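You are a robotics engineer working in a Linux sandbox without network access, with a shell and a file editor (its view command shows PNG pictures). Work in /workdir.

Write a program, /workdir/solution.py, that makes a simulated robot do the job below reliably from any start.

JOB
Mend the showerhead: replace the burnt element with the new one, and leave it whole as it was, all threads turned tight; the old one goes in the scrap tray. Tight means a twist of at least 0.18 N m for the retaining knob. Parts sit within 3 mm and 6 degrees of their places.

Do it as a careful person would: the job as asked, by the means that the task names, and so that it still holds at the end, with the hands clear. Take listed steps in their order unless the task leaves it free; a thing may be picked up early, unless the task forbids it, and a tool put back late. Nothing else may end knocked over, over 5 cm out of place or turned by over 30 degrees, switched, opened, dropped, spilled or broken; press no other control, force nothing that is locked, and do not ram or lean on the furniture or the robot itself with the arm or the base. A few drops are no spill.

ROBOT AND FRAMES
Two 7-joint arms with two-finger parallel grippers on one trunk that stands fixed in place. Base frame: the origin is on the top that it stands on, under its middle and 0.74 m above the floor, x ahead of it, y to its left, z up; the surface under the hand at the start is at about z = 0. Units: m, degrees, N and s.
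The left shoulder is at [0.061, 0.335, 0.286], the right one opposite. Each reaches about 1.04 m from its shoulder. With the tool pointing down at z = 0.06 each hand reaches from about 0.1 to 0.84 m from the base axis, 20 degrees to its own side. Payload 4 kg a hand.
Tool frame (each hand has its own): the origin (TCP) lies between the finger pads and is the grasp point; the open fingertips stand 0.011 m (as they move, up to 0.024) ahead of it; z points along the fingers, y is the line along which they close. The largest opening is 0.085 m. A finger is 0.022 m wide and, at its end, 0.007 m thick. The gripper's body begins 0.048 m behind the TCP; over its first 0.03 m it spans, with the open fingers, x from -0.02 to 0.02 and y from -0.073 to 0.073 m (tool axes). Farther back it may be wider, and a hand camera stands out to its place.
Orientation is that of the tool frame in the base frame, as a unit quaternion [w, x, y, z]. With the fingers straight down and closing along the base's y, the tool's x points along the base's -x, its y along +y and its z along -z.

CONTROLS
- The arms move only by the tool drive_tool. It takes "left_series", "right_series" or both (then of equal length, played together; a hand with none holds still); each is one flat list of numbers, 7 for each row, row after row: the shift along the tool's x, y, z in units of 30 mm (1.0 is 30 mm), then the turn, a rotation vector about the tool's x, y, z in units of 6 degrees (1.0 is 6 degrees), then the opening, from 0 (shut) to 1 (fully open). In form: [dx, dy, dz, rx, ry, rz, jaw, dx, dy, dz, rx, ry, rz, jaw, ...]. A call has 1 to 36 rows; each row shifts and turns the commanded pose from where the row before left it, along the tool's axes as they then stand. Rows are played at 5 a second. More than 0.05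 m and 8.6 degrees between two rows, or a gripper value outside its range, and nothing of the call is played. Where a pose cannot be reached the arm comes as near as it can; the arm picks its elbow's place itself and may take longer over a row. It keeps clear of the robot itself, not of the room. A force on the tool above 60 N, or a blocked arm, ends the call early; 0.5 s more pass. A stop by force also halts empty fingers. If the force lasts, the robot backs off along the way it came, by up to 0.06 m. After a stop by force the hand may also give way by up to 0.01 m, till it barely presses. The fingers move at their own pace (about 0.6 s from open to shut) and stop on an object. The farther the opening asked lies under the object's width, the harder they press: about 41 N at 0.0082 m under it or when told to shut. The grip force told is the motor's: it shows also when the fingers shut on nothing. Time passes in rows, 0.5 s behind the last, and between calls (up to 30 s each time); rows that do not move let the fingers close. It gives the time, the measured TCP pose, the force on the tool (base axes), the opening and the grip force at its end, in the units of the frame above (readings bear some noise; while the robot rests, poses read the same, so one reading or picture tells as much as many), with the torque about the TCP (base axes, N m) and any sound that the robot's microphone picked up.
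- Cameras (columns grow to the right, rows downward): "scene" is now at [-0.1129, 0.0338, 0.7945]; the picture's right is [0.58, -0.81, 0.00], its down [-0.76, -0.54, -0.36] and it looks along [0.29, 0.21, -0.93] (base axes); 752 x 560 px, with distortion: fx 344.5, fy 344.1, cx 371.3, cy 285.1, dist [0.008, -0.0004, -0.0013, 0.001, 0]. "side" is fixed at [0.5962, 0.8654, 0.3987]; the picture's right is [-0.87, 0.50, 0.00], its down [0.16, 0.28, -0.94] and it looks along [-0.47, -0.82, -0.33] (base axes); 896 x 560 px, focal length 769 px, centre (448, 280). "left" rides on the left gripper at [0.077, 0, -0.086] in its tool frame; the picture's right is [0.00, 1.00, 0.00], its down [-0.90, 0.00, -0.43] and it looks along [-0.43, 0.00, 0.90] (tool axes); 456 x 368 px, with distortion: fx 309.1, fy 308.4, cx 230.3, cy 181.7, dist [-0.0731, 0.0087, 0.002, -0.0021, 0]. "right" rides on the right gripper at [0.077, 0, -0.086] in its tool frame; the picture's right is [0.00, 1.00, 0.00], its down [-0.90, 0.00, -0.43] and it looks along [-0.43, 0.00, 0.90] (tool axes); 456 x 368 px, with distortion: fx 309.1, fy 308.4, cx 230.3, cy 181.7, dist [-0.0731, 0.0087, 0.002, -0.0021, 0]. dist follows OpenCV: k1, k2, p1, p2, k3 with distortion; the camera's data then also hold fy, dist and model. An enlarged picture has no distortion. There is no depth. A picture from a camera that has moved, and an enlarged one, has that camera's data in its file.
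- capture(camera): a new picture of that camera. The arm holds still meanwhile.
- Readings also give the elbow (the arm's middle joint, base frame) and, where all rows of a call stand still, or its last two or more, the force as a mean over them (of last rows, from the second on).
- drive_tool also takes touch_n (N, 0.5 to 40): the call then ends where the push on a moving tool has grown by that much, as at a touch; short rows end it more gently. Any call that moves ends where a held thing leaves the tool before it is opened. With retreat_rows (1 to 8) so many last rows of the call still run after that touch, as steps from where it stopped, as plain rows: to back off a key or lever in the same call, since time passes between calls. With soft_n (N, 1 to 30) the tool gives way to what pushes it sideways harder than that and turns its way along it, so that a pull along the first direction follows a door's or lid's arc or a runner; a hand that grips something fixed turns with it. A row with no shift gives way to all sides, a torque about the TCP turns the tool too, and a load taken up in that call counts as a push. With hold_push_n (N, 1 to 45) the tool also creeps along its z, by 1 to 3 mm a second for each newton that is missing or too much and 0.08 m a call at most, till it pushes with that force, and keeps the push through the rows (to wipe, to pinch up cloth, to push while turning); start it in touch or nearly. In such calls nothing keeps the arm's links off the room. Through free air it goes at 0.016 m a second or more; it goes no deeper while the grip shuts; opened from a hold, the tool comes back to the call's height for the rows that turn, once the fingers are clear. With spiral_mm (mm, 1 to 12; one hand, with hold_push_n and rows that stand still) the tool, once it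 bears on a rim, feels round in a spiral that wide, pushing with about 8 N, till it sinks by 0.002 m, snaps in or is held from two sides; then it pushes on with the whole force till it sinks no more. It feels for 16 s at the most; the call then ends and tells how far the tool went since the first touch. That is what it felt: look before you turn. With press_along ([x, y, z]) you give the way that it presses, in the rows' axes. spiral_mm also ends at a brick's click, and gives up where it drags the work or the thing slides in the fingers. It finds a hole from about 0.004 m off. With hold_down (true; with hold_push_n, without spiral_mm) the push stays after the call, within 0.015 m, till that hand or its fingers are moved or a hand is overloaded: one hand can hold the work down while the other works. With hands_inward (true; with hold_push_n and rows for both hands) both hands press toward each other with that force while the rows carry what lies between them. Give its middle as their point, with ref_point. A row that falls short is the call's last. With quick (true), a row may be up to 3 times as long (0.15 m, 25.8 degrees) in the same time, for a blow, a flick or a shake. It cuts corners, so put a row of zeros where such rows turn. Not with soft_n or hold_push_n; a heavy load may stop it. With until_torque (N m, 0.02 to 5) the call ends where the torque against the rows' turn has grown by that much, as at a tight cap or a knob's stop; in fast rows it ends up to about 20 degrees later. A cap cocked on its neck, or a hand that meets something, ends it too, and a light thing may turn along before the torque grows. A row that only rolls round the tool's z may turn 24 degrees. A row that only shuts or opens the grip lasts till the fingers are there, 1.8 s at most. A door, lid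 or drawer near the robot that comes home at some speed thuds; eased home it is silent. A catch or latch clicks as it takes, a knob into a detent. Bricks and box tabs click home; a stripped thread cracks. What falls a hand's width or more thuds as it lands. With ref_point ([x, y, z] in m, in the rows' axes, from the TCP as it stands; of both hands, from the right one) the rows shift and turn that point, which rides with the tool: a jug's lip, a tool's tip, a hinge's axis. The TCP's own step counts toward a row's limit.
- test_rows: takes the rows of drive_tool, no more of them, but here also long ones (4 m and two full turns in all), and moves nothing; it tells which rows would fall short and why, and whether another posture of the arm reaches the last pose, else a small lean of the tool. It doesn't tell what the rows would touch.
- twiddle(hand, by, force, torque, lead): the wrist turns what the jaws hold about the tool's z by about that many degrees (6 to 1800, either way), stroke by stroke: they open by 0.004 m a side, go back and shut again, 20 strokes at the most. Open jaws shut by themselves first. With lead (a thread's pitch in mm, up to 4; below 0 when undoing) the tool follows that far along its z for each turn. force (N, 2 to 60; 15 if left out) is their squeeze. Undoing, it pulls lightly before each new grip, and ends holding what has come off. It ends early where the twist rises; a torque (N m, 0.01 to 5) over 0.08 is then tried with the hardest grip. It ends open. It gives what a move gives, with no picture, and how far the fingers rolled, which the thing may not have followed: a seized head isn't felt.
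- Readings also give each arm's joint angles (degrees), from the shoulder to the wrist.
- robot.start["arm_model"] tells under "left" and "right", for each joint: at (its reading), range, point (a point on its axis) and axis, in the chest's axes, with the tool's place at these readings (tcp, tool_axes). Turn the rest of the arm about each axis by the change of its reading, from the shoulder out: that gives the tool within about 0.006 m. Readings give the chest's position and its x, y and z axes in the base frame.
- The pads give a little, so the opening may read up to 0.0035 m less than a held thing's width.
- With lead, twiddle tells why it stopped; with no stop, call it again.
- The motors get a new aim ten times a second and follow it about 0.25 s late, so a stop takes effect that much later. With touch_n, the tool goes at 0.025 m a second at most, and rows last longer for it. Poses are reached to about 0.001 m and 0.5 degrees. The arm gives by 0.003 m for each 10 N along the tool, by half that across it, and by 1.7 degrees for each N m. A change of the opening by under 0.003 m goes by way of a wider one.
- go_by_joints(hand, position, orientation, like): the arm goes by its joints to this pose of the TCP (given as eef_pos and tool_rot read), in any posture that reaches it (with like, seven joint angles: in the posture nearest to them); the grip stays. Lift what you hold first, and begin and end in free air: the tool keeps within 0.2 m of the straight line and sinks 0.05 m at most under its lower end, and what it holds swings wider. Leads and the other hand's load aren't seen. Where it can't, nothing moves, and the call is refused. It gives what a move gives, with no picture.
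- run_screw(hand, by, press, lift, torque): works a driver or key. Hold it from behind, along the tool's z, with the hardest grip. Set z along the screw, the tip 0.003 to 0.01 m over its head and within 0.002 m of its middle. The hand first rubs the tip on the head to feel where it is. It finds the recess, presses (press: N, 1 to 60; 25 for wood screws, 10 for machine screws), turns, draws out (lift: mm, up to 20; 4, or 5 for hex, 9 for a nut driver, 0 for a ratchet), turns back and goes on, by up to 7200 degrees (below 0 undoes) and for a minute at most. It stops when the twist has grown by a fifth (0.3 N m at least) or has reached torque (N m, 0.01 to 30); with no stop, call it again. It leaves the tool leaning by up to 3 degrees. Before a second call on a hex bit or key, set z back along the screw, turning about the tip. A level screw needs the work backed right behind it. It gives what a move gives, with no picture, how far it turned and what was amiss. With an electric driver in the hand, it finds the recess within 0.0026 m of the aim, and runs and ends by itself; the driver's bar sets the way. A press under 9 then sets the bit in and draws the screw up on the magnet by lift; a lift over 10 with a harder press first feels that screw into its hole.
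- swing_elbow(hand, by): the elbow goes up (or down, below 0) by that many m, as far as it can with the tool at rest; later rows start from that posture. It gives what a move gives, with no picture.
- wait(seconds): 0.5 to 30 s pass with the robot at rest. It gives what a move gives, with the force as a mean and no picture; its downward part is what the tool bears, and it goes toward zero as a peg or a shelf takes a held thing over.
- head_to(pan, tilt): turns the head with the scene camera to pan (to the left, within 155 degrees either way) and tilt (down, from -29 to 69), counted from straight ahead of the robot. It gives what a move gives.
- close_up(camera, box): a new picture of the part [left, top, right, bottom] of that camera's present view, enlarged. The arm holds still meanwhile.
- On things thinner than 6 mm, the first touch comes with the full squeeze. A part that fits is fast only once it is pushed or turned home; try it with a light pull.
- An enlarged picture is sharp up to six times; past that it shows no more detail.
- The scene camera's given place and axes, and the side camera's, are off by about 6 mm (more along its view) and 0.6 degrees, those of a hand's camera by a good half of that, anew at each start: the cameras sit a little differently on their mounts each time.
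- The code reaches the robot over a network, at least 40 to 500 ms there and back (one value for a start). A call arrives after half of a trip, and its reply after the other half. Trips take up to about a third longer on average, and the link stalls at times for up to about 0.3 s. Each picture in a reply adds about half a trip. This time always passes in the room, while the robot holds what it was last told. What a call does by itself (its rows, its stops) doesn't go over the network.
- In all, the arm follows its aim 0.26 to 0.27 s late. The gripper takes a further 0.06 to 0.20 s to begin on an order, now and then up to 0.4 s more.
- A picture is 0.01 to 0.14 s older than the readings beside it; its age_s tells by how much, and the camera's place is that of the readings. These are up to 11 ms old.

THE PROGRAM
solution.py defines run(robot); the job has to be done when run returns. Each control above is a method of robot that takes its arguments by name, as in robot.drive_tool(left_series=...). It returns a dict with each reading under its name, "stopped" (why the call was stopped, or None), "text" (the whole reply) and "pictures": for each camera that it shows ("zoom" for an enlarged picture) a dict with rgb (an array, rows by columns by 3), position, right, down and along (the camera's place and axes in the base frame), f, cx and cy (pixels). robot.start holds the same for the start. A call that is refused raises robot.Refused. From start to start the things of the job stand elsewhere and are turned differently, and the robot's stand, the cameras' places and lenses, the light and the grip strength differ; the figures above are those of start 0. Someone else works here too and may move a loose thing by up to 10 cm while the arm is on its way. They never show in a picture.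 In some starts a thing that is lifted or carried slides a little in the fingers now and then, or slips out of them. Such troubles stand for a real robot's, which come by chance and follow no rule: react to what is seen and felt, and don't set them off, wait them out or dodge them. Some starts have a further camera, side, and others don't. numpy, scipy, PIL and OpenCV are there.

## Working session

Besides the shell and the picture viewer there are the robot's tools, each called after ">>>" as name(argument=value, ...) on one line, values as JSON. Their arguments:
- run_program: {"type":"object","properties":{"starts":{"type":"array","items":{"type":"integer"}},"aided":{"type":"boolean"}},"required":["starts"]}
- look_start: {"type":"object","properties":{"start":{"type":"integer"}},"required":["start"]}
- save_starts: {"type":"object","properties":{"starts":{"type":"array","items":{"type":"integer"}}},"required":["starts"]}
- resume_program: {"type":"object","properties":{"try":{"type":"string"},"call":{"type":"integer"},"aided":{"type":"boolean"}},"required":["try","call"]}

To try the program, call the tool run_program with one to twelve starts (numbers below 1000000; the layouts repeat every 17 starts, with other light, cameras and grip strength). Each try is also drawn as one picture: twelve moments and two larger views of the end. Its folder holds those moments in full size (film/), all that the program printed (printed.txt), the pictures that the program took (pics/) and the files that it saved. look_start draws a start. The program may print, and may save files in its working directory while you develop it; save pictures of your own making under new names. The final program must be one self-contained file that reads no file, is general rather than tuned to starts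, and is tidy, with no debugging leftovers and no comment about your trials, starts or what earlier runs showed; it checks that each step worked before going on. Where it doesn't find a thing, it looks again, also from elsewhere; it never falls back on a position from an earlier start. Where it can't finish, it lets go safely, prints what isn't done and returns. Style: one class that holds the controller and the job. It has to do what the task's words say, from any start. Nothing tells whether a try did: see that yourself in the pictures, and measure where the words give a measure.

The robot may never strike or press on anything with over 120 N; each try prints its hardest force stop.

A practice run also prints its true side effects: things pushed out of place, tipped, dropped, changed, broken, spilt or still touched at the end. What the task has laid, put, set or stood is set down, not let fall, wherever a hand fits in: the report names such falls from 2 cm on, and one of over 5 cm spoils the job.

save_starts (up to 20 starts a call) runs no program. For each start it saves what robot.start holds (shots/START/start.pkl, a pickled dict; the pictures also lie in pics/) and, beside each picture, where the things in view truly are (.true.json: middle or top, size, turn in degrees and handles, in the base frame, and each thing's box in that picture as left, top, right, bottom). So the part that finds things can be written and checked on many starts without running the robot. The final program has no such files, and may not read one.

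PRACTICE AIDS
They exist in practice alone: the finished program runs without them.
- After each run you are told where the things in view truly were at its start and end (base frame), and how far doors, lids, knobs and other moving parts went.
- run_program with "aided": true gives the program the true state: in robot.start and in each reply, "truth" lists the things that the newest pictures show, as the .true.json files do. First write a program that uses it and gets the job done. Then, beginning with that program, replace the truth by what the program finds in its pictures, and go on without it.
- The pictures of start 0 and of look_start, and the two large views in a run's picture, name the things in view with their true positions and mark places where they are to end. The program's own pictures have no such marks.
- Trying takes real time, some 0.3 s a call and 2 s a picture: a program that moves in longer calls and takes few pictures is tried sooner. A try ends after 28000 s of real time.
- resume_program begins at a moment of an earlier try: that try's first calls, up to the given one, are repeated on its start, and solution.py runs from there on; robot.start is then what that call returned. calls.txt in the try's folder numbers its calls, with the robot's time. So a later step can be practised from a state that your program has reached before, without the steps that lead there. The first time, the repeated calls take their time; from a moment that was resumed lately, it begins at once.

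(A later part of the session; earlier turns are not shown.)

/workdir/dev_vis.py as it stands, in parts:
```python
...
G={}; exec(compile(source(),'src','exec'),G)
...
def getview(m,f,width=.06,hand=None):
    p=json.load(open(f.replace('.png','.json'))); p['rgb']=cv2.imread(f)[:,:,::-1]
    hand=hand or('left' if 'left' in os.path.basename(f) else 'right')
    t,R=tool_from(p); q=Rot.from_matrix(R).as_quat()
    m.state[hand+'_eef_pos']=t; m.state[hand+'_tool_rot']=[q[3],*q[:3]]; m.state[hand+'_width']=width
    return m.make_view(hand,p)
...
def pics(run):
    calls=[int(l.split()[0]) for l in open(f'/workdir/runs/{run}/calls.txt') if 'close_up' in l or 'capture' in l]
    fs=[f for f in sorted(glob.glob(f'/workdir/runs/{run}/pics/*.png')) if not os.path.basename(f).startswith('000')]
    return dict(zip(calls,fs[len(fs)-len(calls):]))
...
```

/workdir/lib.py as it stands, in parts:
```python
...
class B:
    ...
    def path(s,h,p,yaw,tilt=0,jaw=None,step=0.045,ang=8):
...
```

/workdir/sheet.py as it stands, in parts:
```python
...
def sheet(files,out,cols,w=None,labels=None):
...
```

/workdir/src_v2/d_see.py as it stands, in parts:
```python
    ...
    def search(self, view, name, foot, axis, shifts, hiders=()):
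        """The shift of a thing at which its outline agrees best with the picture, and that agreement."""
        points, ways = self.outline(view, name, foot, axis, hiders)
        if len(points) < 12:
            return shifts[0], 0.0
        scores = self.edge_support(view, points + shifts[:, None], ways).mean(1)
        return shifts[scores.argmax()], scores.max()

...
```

View /workdir/runs/031_start1/film.png

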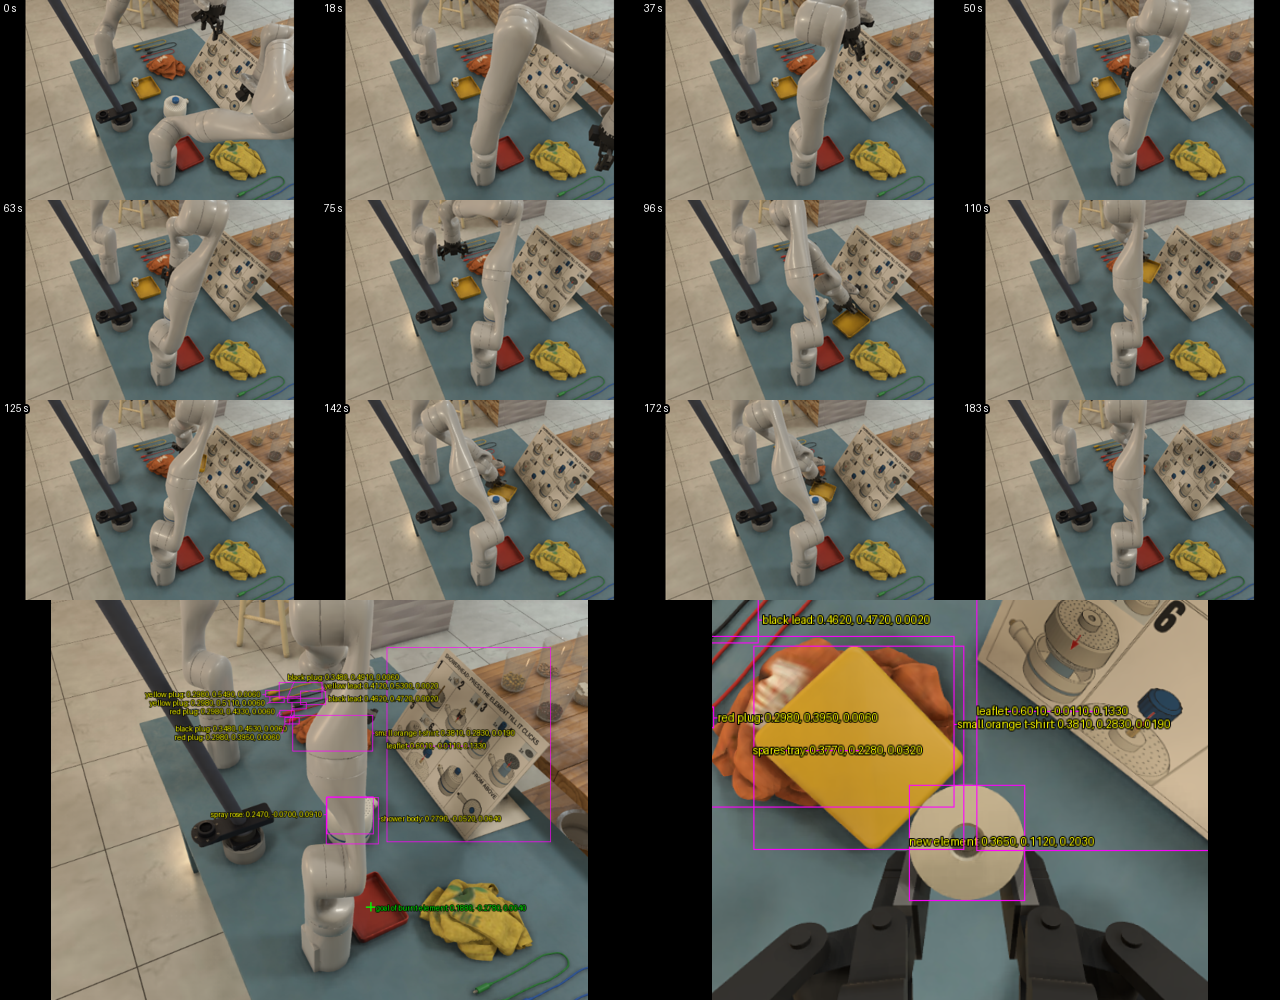

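```bash
cd /workdir && grep -v " find \| see rose\| plan " runs/031_start1/log.txt | cut -c1-200 | head -40; for n in 2 3 5 6 7 8; do echo == $n; grep -v " find \| see rose\| plan \|PIC far\|STEP\|mount" runs/031_start$n/log.txt | awk '!(/PIC near/ && p ~ /PIC near/){print} {p=$0}' | cut -c1-150; done
```

```text
 44   60.4  mount right 4 [-1.5 -1.7  3.7 -5.5  3.3  3.5]
 50   67.7 PIC near new element | right | [0.0, 0.0, 1.0] | ([0.162, 0.221, 0.026], 0, -37.0)
 53   70.5 PIC far new element | right | [0.0, 0.0, 1.0] | ([0.162, 0.221, 0.026], 0, -37.0)
 54   70.5  NOREACH right [169.3 258.3 350.  179.5   0. ] [160.4 215.2  32.  255.   15. ]
 59   81.6  graspat right new element [160.4 215.2  32.  255.   15. ] short 0.0 0.0324 [0.4, 1.2, 2.9]
 64   91.0  held new element [ 15.5  -0.4 -11.9] -147.1 err [ 3.4  1.3 46.2]
 66   98.2  lower [ 408.6 -136.4   25.6] [188.7  32.9] 8.0 [0.4, 0.3, 3.1]
 71  109.9  held new element [ 17.7  -0.5 -10.5] -147.1 err [-3.2 -0.5 48.5]
 73  114.7 STOP stopped in row 1 (right hand): the held thing left the tool; the commanded pose is now the measured one [[0.34, 0.5602, 0.3002], [0.3539, 0.0999, 0.0537]]
 73  114.7 TROUBLE the right arm was stopped: stopped in row 1 (right hand): the held thing left the tool; the commanded pose is now the measured one
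 78  124.6  held new element [18.7 -0.9 -7.7] -147.1 err [-3.1  0.1 46.4]
 80  130.6  lower [407.9 125.9  27.4] [227.6  32.9] 7.7 [0.2, 0.7, 2.3]
 84  136.7  held new element [18.4 -0.9 -7.5] -147.1 err [-3.   0.1 46. ]
 86  142.2 STOP stopped in row 6 (right hand): the held thing left the tool; the commanded pose is now the measured one [[0.34, 0.5604, 0.3002], [0.3531, 0.1019, 0.0411]]
 86  142.2 TROUBLE the right arm was stopped: stopped in row 6 (right hand): the held thing left the tool; the commanded pose is now the measured one
 92  153.9  held new element [21.  -0.8 -5.9] -147.1 err [-1.4  0.8 44.8]
 94  159.1 STOP stopped in row 4 (right hand): the held thing left the tool; the commanded pose is now the measured one [[0.3401, 0.5604, 0.3002], [0.3495, 0.1008, 0.0459]]
 94  159.1 TROUBLE the right arm was stopped: stopped in row 4 (right hand): the held thing left the tool; the commanded pose is now the measured one
 99  169.5  held new element [23.2 -1.  -4.7] -147.1 err [-1.3  0.9 44.1]
100  172.4 STOP stopped in row 8 (right hand): the held thing left the tool; the commanded pose is now the measured one [[0.3401, 0.5604, 0.3002], [0.3477, 0.1004, 0.0619]]
100  172.4 TROUBLE the right arm was stopped: stopped in row 8 (right hand): the held thing left the tool; the commanded pose is now the measured one
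101  174.7 STOP stopped in row 8 (right hand): the held thing left the tool; the commanded pose is now the measured one [[0.3401, 0.5604, 0.3002], [0.347, 0.1016, 0.1256]]
101  174.7 TROUBLE the right arm was stopped: stopped in row 8 (right hand): the held thing left the tool; the commanded pose is now the measured one
103  181.2 LOST right new element 0.0272
104  182.5 LOST right new element 0.0272
105  182.5 CRASH Traceback (most recent call last):
  File "solution.py", line 2221, in run
    s.mend()
    ~~~~~~^^
  File "solution.py", line 2142, in mend
    if not s.do_step(steps[s.step][1]): break
           ~~~~~~~~~^^^^^^^^^^^^^^^^^^
  File "solution.py", line 2213, in do_step
    s.flip(name)
    ~~~~~~^^^^^^
  File "solution.py", line 2192, in flip
    if not s.do_step(lambda: None): return
           ~~~~~~~~~^^^^^^^^^^^^^^
  File "solution.py", line 2206, in do_step
    r = super().do_step(action)
== 2
 51   74.2 PIC near new element | right | [0.0, 0.0, 1.0] | ([0.204, 0.25, 0.022], 0, 43.0)
 62   94.8  graspat right new element [204. 244.  32. 270.  15.] short 0.0 0.0314 [-0.4, -0.5, -0.7]
 67  103.8  held new element [ 8.4  0.  -9.8] -165.0 err [ 0.1 -0.4 44.2]
 69  110.3  lower [ 390.  -117.6   32.3] [207.7  15. ] -0.2 [-0.7, -0.5, 0.0]
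 70  111.9  letgo new element [ 393.9 -114.9   43.8]
 73  115.8 PIC near new element | right | [0.0, 0.0, 1.0] | ([0.394, -0.115, 0.022], 0, -20.0)
 84  137.0  graspat right new element [ 390.4 -126.5   30.   252.7   50. ] short -0.0 0.0316 [-0.7, 0.3, 0.6]
 89  148.3  held new element [17.3 -0.1  0.2] -130.0 err [-21.2   7.7  16.9]
 91  154.8  lower [ 51.7 143.1  27.3] [340. -40.] -0.3 [0.6, -0.1, 0.9]
 92  156.4  letgo new element [ 39.9 147.6  15.7]
 95  162.7 PIC near new element | right | [-0.94, 0.342, -0.0] | ([0.057, 0.131, 0.016], 90, 70.0)
106  186.5  graspat right new element [ 64.5 128.3  28.  340.   50. ] short -0.0 0.0313 [1.3, 0.2, -0.4]
111  195.9  held new element [10.1  0.3 30.8] -40.0 err [0.1 0.7 1.1]
113  202.3  lower [ 345.3 -204.2   30.1] [242.3 -40. ] 0.4 [-0.7, -0.1, 0.3]
114  203.7  letgo new element [ 339.  -215.3    0.4]
117  208.2 PIC near new element | right | [0.0, 0.0, -1.0] | ([0.339, -0.215, 0.022], 180, 6.0)
137  239.8  graspat right new element [ 345.  -204.6   30.   240.   -40. ] short 0.0 0.0317 [0.0, -0.2, 0.7]
142  255.8  held new element [-18.3   0.1  -2.3] 140.0 err [18.  11.7 22.3]
144  262.2  lower [ 127.1 -460.3   28.6] [33.9 50. ] -0.3 [0.3, 0.1, 0.8]
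145  263.6  letgo new element [ 137.9 -451.3   15.7]
148  269.2 PIC near new element | right | [-0.83, -0.558, 0.0] | ([0.119, -0.462, 0.016], 90, 124.0)
156  288.9  graspat right new element [ 112.4 -466.5   28.   213.9   50. ] short -0.0 0.0311 [-0.2, -0.6, -1.2]
161  298.7  held new element [10.4  0.1 31.1] -40.0 err [ 0.5 -0.4 -0.4]
163  305.2  lower [ 331.  -224.6   30.5] [239.7 -40. ] -0.2 [-0.4, 0.1, -0.2]
164  306.6  letgo new element [ 325.9 -235.1   -0.2]
167  311.1 PIC near new element | right | [-0.0, -0.0, 1.0] | ([0.326, -0.235, 0.022], 0, 118.0)
176  321.8  see new element [ 325.8 -235.4    0.3] moved [-0.2 -0.4  0.3] 0.91 79 err [-0.2 -0.4  0.3]
179  328.7  graspat right new element [ 325.8 -235.4   54.3  239.7    0. ] short -0.0 0.0314 [-0.3, 0.3, 1.1]
179  328.7  grasp right new element [239.7   0. ] [-1.   0.  53.6] 0.0314 [-0.3, 0.3, 1.1]
184  339.8  letgo new element [222.4 283.4  43.1]
191  350.5 PIC near new element | right | [0.0, 0.0, 0.0] | ([0.195, 0.299, 0.016], 90, 55.0)
194  355.5 END 1
== 3
 28   36.5  NOSEE rose [554.7  81.9  78.8] moved [ 0.5 -2.2 12.8] 0.15 75 err [379.7 -16.1  12.8]
 48   59.8 PIC near new element | right | [0.0, 0.0, 1.0] | ([0.217, 0.225, 0.022], 0, 133.0)
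 57   78.9  graspat right new element [228.6 221.9  32.  345.   50. ] short 0.0 0.0316 [-0.5, -0.8, 0.2]
 62   89.4  held new element [11.8  0.2  1.4] -136.2 err [-4.6 20.1 24.3]
 64   95.1  lower [401.5  64.5  25.5] [282.8 -46.2] -0.1 [0.7, 0.3, 0.7]
 65   96.5  letgo new element [399.8  71.1  15.9]
 68  101.2 PIC near new element | right | [-0.221, 0.975, -0.0] | ([0.403, 0.05, 0.016], 90, 13.0)
 79  116.8  graspat right new element [404.8  42.2  28.  282.8  50. ] short -0.0 0.0315 [0.7, 0.1, 0.7]
 84  127.9  held new element [ 9.5  0.2 30.7] -40.0 err [ 0.9 -0.4  0.9]
 86  133.8  lower [375.2  37.5  29.6] [268.4 -40. ] 0.5 [-0.4, 0.6, 1.0]
 87  135.0  letgo new element [376.1  24.6   0.5]
 90  139.2 PIC near new element | right | [0.0, 0.0, -1.0] | ([0.376, 0.025, 0.022], 180, -54.0)
110  169.3  graspat right new element [372.9  13.4  30.  255.   50. ] short 0.0 0.0314 [0.3, -0.8, 0.5]
115  179.4  held new element [16.7  0.2 -0.2] -130.0 err [-4.3 20.8 23.4]
117  185.0  lower [392.8  48.8  26.6] [282.8 -40. ] -0.2 [-1.3, -0.7, 0.5]
118  186.2  letgo new element [390.   60.8  15.8]
122  194.3 PIC near new element | right | [0.222, -0.975, 0.0] | ([0.394, 0.039, 0.016], 90, 13.0)
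133  213.3  graspat right new element [395.8  31.2  28.  282.8  50. ] short -0.0 0.0312 [-0.6, 0.2, 0.2]
138  221.7  held new element [10.7  0.2 31.1] -40.0 err [-0.2 -0.1  0.1]
140  227.3  lower [375.2  36.8  30.7] [268.4 -40. ] 0.1 [-0.3, 0.1, 0.2]
141  228.6  letgo new element [375.2  25.2   0.2]
144  232.7 PIC near new element | right | [-0.0, -0.0, 1.0] | ([0.375, 0.026, 0.022], 0, 37.0)
153  241.4  see new element [375.4  25.3   0.2] moved [ 0.4 -0.7  0.2] 0.92 79 err [ 0.4 -0.7  0.2]
156  247.3  graspat right new element [375.4  25.3  54.2 268.4   0. ] short 0.0 0.0314 [0.0, 0.4, 0.1]
156  247.3  grasp right new element [268.4   0. ] [-0.3 -0.  54.1] 0.0314 [0.0, 0.4, 0.1]
161  256.6  letgo new element [242.5 252.9  42.4]
168  265.9 PIC near new element | right | [0.0, 0.0, 0.0] | ([0.238, 0.251, 0.022], 0, 5.0)
171  270.3 END 1
== 5
 46   55.0  NOREACH right [116.8 176.6 200.  228.2   0. ] [266.7 512.3 130.  101.2 -40. ]
 49   60.8 PIC near new element | right | [0.0, 0.0, 1.0] | ([0.266, 0.512, 0.022], 0, -116.0)
 54   73.8  graspat right new element [262.9 500.4  32.  255.   50. ] short 0.0 0.0312 [0.3, -0.2, 1.6]
 59   87.3  held new element [15.9  0.2  1.6] -130.0 err [  3.9 -21.1  19.1]
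 61   93.0  lower [ 237.4 -335.6   27.4] [101.7 -40. ] -0.7 [0.0, -0.1, 0.6]
 62   94.2  letgo new element [ 240.7 -347.4   15.3]
 65   98.4 PIC near new element | right | [0.202, -0.979, -0.0] | ([0.236, -0.325, 0.016], 90, 12.0)
 76  124.8  graspat right new element [ 234.4 -317.2   28.   101.7   50. ] short -0.0 0.031 [-0.1, 0.8, 0.5]
 81  133.0  held new element [10.1  0.2 30.5] -38.8 err [ 0.  -0.1  0.1]
 83  138.8  lower [359.9 -19.8  30.1] [206.4 -38.8] 0.4 [0.4, -1.0, -0.2]
 84  140.0  letgo new element [350.1 -25.8   0.4]
 87  143.0 PIC near new element | right | [0.0, 0.0, -1.0] | ([0.35, -0.025, 0.022], 180, 37.0)
107  171.0  graspat right new element [360.4 -19.   30.  210.  -40. ] short 0.0 0.0314 [-0.5, 0.2, 0.1]
113  201.3  held new element [-22.4   0.3   1.9] 132.4 err [ 17.6 -12.7  19.2]
115  207.0  lower [ 135.3 -214.1   32.5] [324.7  42.4] -0.3 [0.5, 0.6, 0.7]
116  208.2  letgo new element [ 148.  -222.7   15.7]
120  219.4 PIC near new element | right | [-0.816, 0.577, 0.0] | ([0.13, -0.21, 0.016], 90, -125.0)
128  232.5  graspat right new element [ 123.5 -205.4   28.   324.7  -40. ] short -0.0 0.0309 [0.3, 0.0, 0.0]
131  237.3 REFUSED go_by_joints it found no way there; nothing moved
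135  244.1  held new element [-13.1   0.3  32.7] 44.8 err [ 0.5  4.1 -0.8]
137  249.8  lower [290.5 236.3  32.5] [273.4  44.8] -0.2 [0.0, 0.3, 1.8]
138  251.1  letgo new element [289.6 250.3  -0.1]
141  256.3 PIC near new element | right | [-0.0, -0.0, 1.0] | ([0.29, 0.246, 0.022], 0, -98.0)
147  263.1  see new element [289.5 245.5   0.1] moved [-0.5 -0.5  0.1] 0.93 80 err [-0.5 -0.5  0.1]
150  269.3  graspat right new element [289.5 245.5  54.1 273.4   0. ] short 0.0 0.0314 [0.2, 0.3, -1.2]
150  269.3  grasp right new element [273.4   0. ] [-1.3  0.  53.5] 0.0314 [0.2, 0.3, -1.2]
155  278.6  letgo new element [276.9 543.8  42.4]
162  286.4 PIC near new element | right | [0.0, 0.0, 0.0] | ([0.276, 0.542, 0.022], 0, -119.0)
162  286.4 END 1
== 6
 53   75.9 PIC near new element | left | [0.0, 0.0, 1.0] | ([0.056, 0.24, 0.022], 0, 126.0)
 59   90.6  graspat left new element [ 56. 228.  32.  90. -40.] short 0.0 0.0311 [-0.4, -0.1, -0.1]
 65  107.8  held new element [-17.4   0.3  -0.7] 139.1 err [ 17.3 -12.   22.1]
 67  114.1  lower [133.  458.9  28.7] [324.3  49.1] -0.9 [0.3, 0.1, 0.4]
 68  115.7  letgo new element [142.3 452.3  15.1]
 71  121.1 PIC near new element | left | [0.812, -0.584, -0.0] | ([0.125, 0.466, 0.016], 90, 55.0)
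 79  144.3  graspat left new element [118.5 470.7  28.  144.3  50. ] short -0.0 0.0313 [0.0, 0.0, 1.0]
 85  163.2  held new element [ 9.2  0.5 31.2] -40.0 err [ 0.  -1.1 -0.1]
 87  169.7  lower [256.  -63.1  29.8] [209.8 -40. ] 0.1 [-0.7, 0.5, 1.0]
 88  171.1  letgo new element [244.  -69.3   0.1]
 91  175.8 PIC near new element | left | [0.0, 0.0, -1.0] | ([0.244, -0.069, 0.022], 180, 179.0)
111  210.2  graspat left new element [254.4 -63.   30.   30.   50. ] short 0.0 0.0315 [0.0, -0.5, -0.3]
116  220.9  held new element [18.6  0.8 -0.6] -130.0 err [ -0.7 -22.2  22.5]
118  227.5  lower [345.6 -32.4  27.5] [ 88.8 -40. ] -0.4 [-0.1, 0.8, 1.4]
119  229.0  letgo new element [345.3 -46.6  15.6]
122  233.5 PIC near new element | left | [0.022, 1.0, 0.0] | ([0.342, -0.024, 0.016], 90, 178.0)
133  259.4  graspat left new element [342.2 -16.   28.   88.8  50. ] short -0.0 0.0314 [-0.5, 0.1, 1.1]
138  269.5  held new element [ 9.7  0.6 33. ] -40.0 err [-0.6 -0.9 -0.5]
140  275.9  lower [256.7 -62.6  31.5] [209.8 -40. ] -0.1 [0.2, 0.4, 1.0]
141  277.2  letgo new element [245.1 -69.9  -0.2]
144  281.9 PIC near new element | left | [-0.0, -0.0, 1.0] | ([0.245, -0.07, 0.022], 0, -137.0)
153  292.6  see new element [245.1 -69.3  -0.5] moved [ 0.1  0.7 -0.5] 0.93 79 err [ 0.1  0.7 -0.5]
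156  299.4  graspat left new element [245.1 -69.3  54.  164.8   0. ] short -0.0 0.0316 [0.8, 0.3, 0.3]
156  299.4  grasp left new element [164.8   0. ] [ 0.1 -0.  53. ] 0.0316 [0.8, 0.3, 0.3]
161  311.0  letgo new element [ 52.8 272.4  45.9]
168  319.7 PIC near new element | left | [0.0, 0.0, 0.0] | ([0.051, 0.233, 0.016], 90, 179.0)
171  322.8 END 1
== 7
 50   60.9 PIC near new element | right | [0.0, 0.0, 1.0] | ([0.203, 0.141, 0.026], 0, 161.0)
 61   76.5  graspat right new element [203. 141.  32. 255.   0.] short 0.0 0.0314 [0.3, 0.1, 0.3]
 66   82.6  held new element [ -0.7   0.2 -15.8] 180.0 err [-0.4 -0.4 44.4]
 68   87.9  lower [ 315.7 -194.7   28.2] [187.9   0. ] -0.0 [0.0, 0.1, 0.9]
 69   89.1  letgo new element [ 315.8 -194.9   44. ]
 72   91.8 PIC near new element | right | [-0.0, -0.0, 1.0] | ([0.316, -0.195, 0.022], 0, 94.0)
 83  109.3  graspat right new element [ 327.1 -190.3   30.   202.9  -40. ] short -0.0 0.0315 [0.4, -0.4, 0.0]
 86  118.5 REFUSED go_by_joints it found no way there; nothing moved
 87  118.5 REFUSED go_by_joints it found no way there; nothing moved
 91  137.0  held new element [-30.5  -0.1   7.1] 140.0 err [ -1.9 -21.    5.2]
 93  142.3  lower [ 349.3 -172.8   43.9] [264.6  50. ] -6.0 [0.0, -0.2, -0.4]
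 94  143.7  letgo new element [ 347.7 -186.9   10. ]
 97  149.5 PIC near new element | right | [-0.094, -0.996, -0.0] | ([0.357, -0.168, 0.016], 90, 174.0)
108  164.3  graspat right new element [ 357.7 -160.    28.   264.6  -40. ] short -0.0 0.0315 [-0.7, -1.1, -0.3]
113  175.2  held new element [-15.3   0.1  28.2] 50.0 err [-0.4  0.1  0.1]
115  180.6  lower [ 436.  -137.5   29.8] [140.7  50. ] -0.1 [0.1, 0.3, 0.0]
116  182.0  letgo new element [ 445.1 -144.7   -0.1]
119  186.5 PIC near new element | right | [0.0, 0.0, -1.0] | ([0.445, -0.145, 0.022], 180, 87.0)
139  215.2  graspat right new element [ 439.  -155.4   30.   240.    50. ] short 0.0 0.0318 [-0.6, 0.8, 0.2]
144  227.4  held new element [ 0.1  0.2 15.9] -133.7 err [  9.7 -18.3  23.9]
146  232.8  lower [ 407.  -233.2   27.6] [120.7 -43.7] -0.5 [1.0, -0.8, 1.7]
147  234.0  letgo new element [ 402.  -224.1   15.5]
150  238.1 PIC near new element | right | [-0.511, 0.859, 0.0] | ([0.392, -0.206, 0.016], 90, 29.0)
161  264.0  graspat right new element [ 387.9 -199.1   28.   120.7   50. ] short -0.0 0.0312 [0.5, 0.1, -0.2]
166  270.6  held new element [-2.3 -0.1 40.9] -40.0 err [-15.9  -1.9   0.4]
168  276.1  lower [ 342.8 -191.2   29.9] [187.9 -40. ] -0.2 [-0.6, 0.0, -0.4]
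169  277.3  letgo new element [ 315.4 -194.7   -0.2]
172  280.4 PIC near new element | right | [-0.0, -0.0, 1.0] | ([0.331, -0.194, 0.022], 0, 154.0)
181  290.3  see new element [ 331.3 -193.3    0.5] moved [0.3 0.7 0.5] 0.92 80 err [0.3 0.7 0.5]
184  296.1  graspat right new element [ 331.3 -193.3   54.5  187.9    0. ] short -0.0 0.0312 [-0.3, 0.8, 0.4]
184  296.1  grasp right new element [187.9   0. ] [ 0.6 -0.  53.7] 0.0312 [-0.3, 0.8, 0.4]
189  305.7  letgo new element [219.5 165.9  43.6]
196  314.8 PIC near new element | right | [0.0, 0.0, 0.0] | ([0.216, 0.164, 0.026], 0, -162.0)
202  321.3 END 1
== 8
 51   68.8 PIC near new element | right | [0.0, 0.0, 1.0] | ([0.158, 0.154, 0.022], 0, 157.0)
 62   86.7  graspat right new element [146. 154.  32. 180.  50.] short 0.0 0.0316 [0.4, 0.0, 0.4]
 68  106.8  held new element [17.1 -0.2  0.8] -130.0 err [-3.1 22.1 20.9]
 70  113.1  lower [413.9   9.4  27.6] [277.9 -40. ] -0.2 [0.2, 0.6, 0.9]
 71  114.5  letgo new element [412.7  21.9  15.8]
 74  119.1 PIC near new element | right | [-0.137, 0.991, -0.0] | ([0.414, 0.0, 0.016], 90, -172.0)
 85  136.4  graspat right new element [415.1  -7.9  28.  277.9  50. ] short -0.0 0.0316 [0.2, -1.1, 0.8]
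 90  144.7  held new element [11.1 -0.1 31.4] -40.0 err [-0.1 -0.3 -0.7]
 92  151.1  lower [311.5  76.8  31.2] [189.3 -40. ] -0.2 [-0.4, -0.7, -0.3]
 93  152.4  letgo new element [299.3  75.4  -0.2]
 96  156.0 PIC near new element | right | [0.0, 0.0, -1.0] | None
116  187.6  graspat right new element [310.9  78.5  30.  195.  -40. ] short 0.0 0.0319 [-0.1, 0.9, 0.6]
121  202.0  held new element [-18.   -0.1  -2.9] 140.0 err [-14.   16.6  21.6]
123  208.3  lower [384.5  21.1  27.9] [131.3  50. ] 0.0 [0.4, 0.5, 0.4]
124  209.9  letgo new element [375.5  31.   16. ]
127  215.1 PIC near new element | right | [0.659, -0.752, 0.0] | ([0.398, 0.022, 0.016], 90, 41.0)
138  232.3  graspat right new element [403.3  16.   28.  311.3  50. ] short -0.0 0.0315 [0.0, -0.5, -0.4]
143  240.7  held new element [ 9.5 -0.2 29.8] -38.8 err [0.3 0.6 0.1]
145  246.9  lower [311.1  76.7  29.2] [189.3 -38.8] 0.3 [1.1, 0.1, 1.0]
146  248.5  letgo new element [300.5  75.    0.4]
149  252.1 PIC near new element | right | [-0.0, -0.0, 1.0] | ([0.3, 0.075, 0.022], 0, -55.0)
158  264.4  see new element [299.5  74.7   0.4] moved [-0.5 -0.3  0.4] 0.91 79 err [-0.5 -0.3  0.4]
161  270.9  graspat right new element [299.5  74.7  54.4 189.3   0. ] short 0.0 0.032 [-0.3, -0.8, 0.9]
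161  270.9  grasp right new element [189.3   0. ] [-0.1 -0.  54.9] 0.032 [-0.3, -0.8, 0.9]
166  281.3  letgo new element [179.4 186.9  43.6]
173  291.7 PIC near new element | right | [0.0, 0.0, 0.0] | ([0.177, 0.18, 0.022], 0, -4.0)
179  299.6 END 1
```

```bash
cd /workdir
cat sheet.py; cat > fal.py <<'EOF'
# dev: labelled pictures of fallen parts
from dev_vis import *
import re,zlib
from sheet import sheet
PARTS,UP=G['PARTS'],G['UP']
def load(pattern):
    out=[]
    for d in sorted(glob.glob(f'runs/{pattern}')):
        run=os.path.basename(d); P=pics(run); calls=sorted(P)
        hands={int(l.split()[0]):None for l in open(d+'/calls.txt')}
        mounts={}
        for l in open(d+'/log.txt'):
            k=re.search(r' mount (\w+) \d+ \[(.*)\]',l)
            if k: mounts[k[1]]=np.array(k[2].split(),float)/1000
            if ' PIC ' not in l: continue
            a=l.split('|'); w=a[0].split(); t=eval(a[3])
            if t is None: continue
            out.append(NS(run=run,n=int(w[0]),kind=w[3],name=' '.join(w[4:]),worker=a[1].strip(),axis=np.array(eval(a[2]),float),centre=np.array(t[0]),tilt=t[1],yaw=t[2],file=P.get(int(w[0])),mounts=dict(mounts)))
    return out
def view(m,s):
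    p=json.load(open(s.file.replace('.png','.json'))); hand=p.get('camera') if p.get('camera') in('left','right') else s.worker
    m.mount=s.mounts; return getview(m,s.file,.085,hand)
EOF
python - <<'EOF'
from fal import *
S=load('031_*'); print(len(S)); print(open(S[0].file.replace('.png','.json')).read()); print(S[0])
N=[s for s in S if s.kind=='near' and s.run[-1] in '2357']
sheet([cv2.imread(s.file) for s in N[:42]],'v/a.png',7,228,labels=[f'{s.run[-1]}:{s.n} t{s.tilt}' for s in N])
EOF
```

```text
import sys,cv2,numpy as np
def sheet(files,out,cols,w=None,labels=None):
    ims=[cv2.imread(f) if isinstance(f,str) else f for f in files]
    w=w or ims[0].shape[1]
    ims=[cv2.resize(i,(w,int(i.shape[0]*w/i.shape[1])),interpolation=cv2.INTER_AREA if w<i.shape[1] else cv2.INTER_CUBIC) for i in ims]
    h=max(i.shape[0] for i in ims)
    rows=(len(ims)+cols-1)//cols
    S=np.zeros((rows*h,cols*w,3),np.uint8)
    for k,i in enumerate(ims):
        r,c=divmod(k,cols)
        S[r*h:r*h+i.shape[0],c*w:c*w+w]=i
        l=labels[k] if labels else (files[k] if isinstance(files[k],str) else str(k))
        cv2.putText(S,str(l)[-40:],(c*w+4,r*h+16),0,0.5,(0,0,0),3);cv2.putText(S,str(l)[-40:],(c*w+4,r*h+16),0,0.5,(0,255,255),1)
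    cv2.imwrite(out,S)
if __name__=='__main__':
    sheet(sys.argv[4:],sys.argv[1],int(sys.argv[2]),int(sys.argv[3]))
126
{"position": [0.2621, 0.2264, 0.194], "right": [-0.0085, -1.0, -0.0027], "down": [-0.7617, 0.0047, 0.6479], "along": [-0.6478, 0.0076, -0.7618], "f": 708.4, "cx": 225.4, "cy": 333.5, "age_s": 0.025}
namespace(run='031_start1', n=50, kind='near', name='new element', worker='right', axis=array([0., 0., 1.]), centre=array([0.162, 0.221, 0.026]), tilt=0, yaw=-37.0, file='/workdir/runs/031_start1/pics/059_zoom.png', mounts={'right': array([-0.0015, -0.0017,  0.0037, -0.0055,  0.0033,  0.0035])})[ WARN:0@0.451] global loadsave.cpp:275 findDecoder imread_(''): can't open/read file: check file path/integrity
[ WARN:0@0.451] global loadsave.cpp:275 findDecoder imread_(''): can't open/read file: check file path/integrity
[ WARN:0@0.451] global loadsave.cpp:275 findDecoder imread_(''): can't open/read file: check file path/integrity
Traceback (most recent call last):
  File "<stdin>", line 4, in <module>
  File "/workdir/sheet.py", line 5, in sheet
    ims=[cv2.resize(i,(w,int(i.shape[0]*w/i.shape[1])),interpolation=cv2.INTER_AREA if w<i.shape[1] else cv2.INTER_CUBIC) for i in ims]
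                             ^^^^^^^
AttributeError: 'NoneType' object has no attribute 'shape'
```

View /workdir/v/a.png

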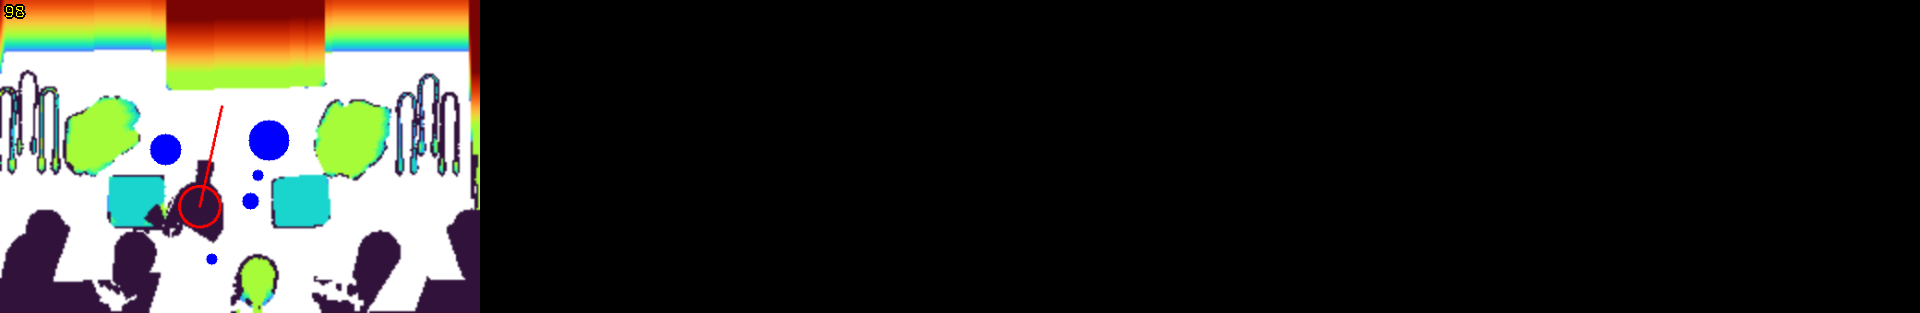

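```bash
cd /workdir && python - <<'EOF'
s=open('fal.py').read()
s=s.replace("P=pics(run); calls=sorted(P)","P=pics(run); tm={int(l.split()[0]):float(l.split()[1]) for l in open(d+'/calls.txt')}")
s=s.replace("        hands={int(l.split()[0]):None for l in open(d+'/calls.txt')}\n","")
s=s.replace("file=P.get(int(w[0]))","file=P[min(P,key=lambda c:abs(tm[c]-float(w[1])))]")
open('fal.py','w').write(s)
EOF
python - <<'EOF'
from fal import *
S=load('031_*')
N=[s for s in S if s.kind=='near' and s.run[-1] in '2357']
sheet([cv2.imread(s.file) for s in N[:42]],'v/a.png',7,228,labels=[f'{s.run[-1]}:{s.n} t{s.tilt}' for s in N])
EOF
```

```text
(no output)
```

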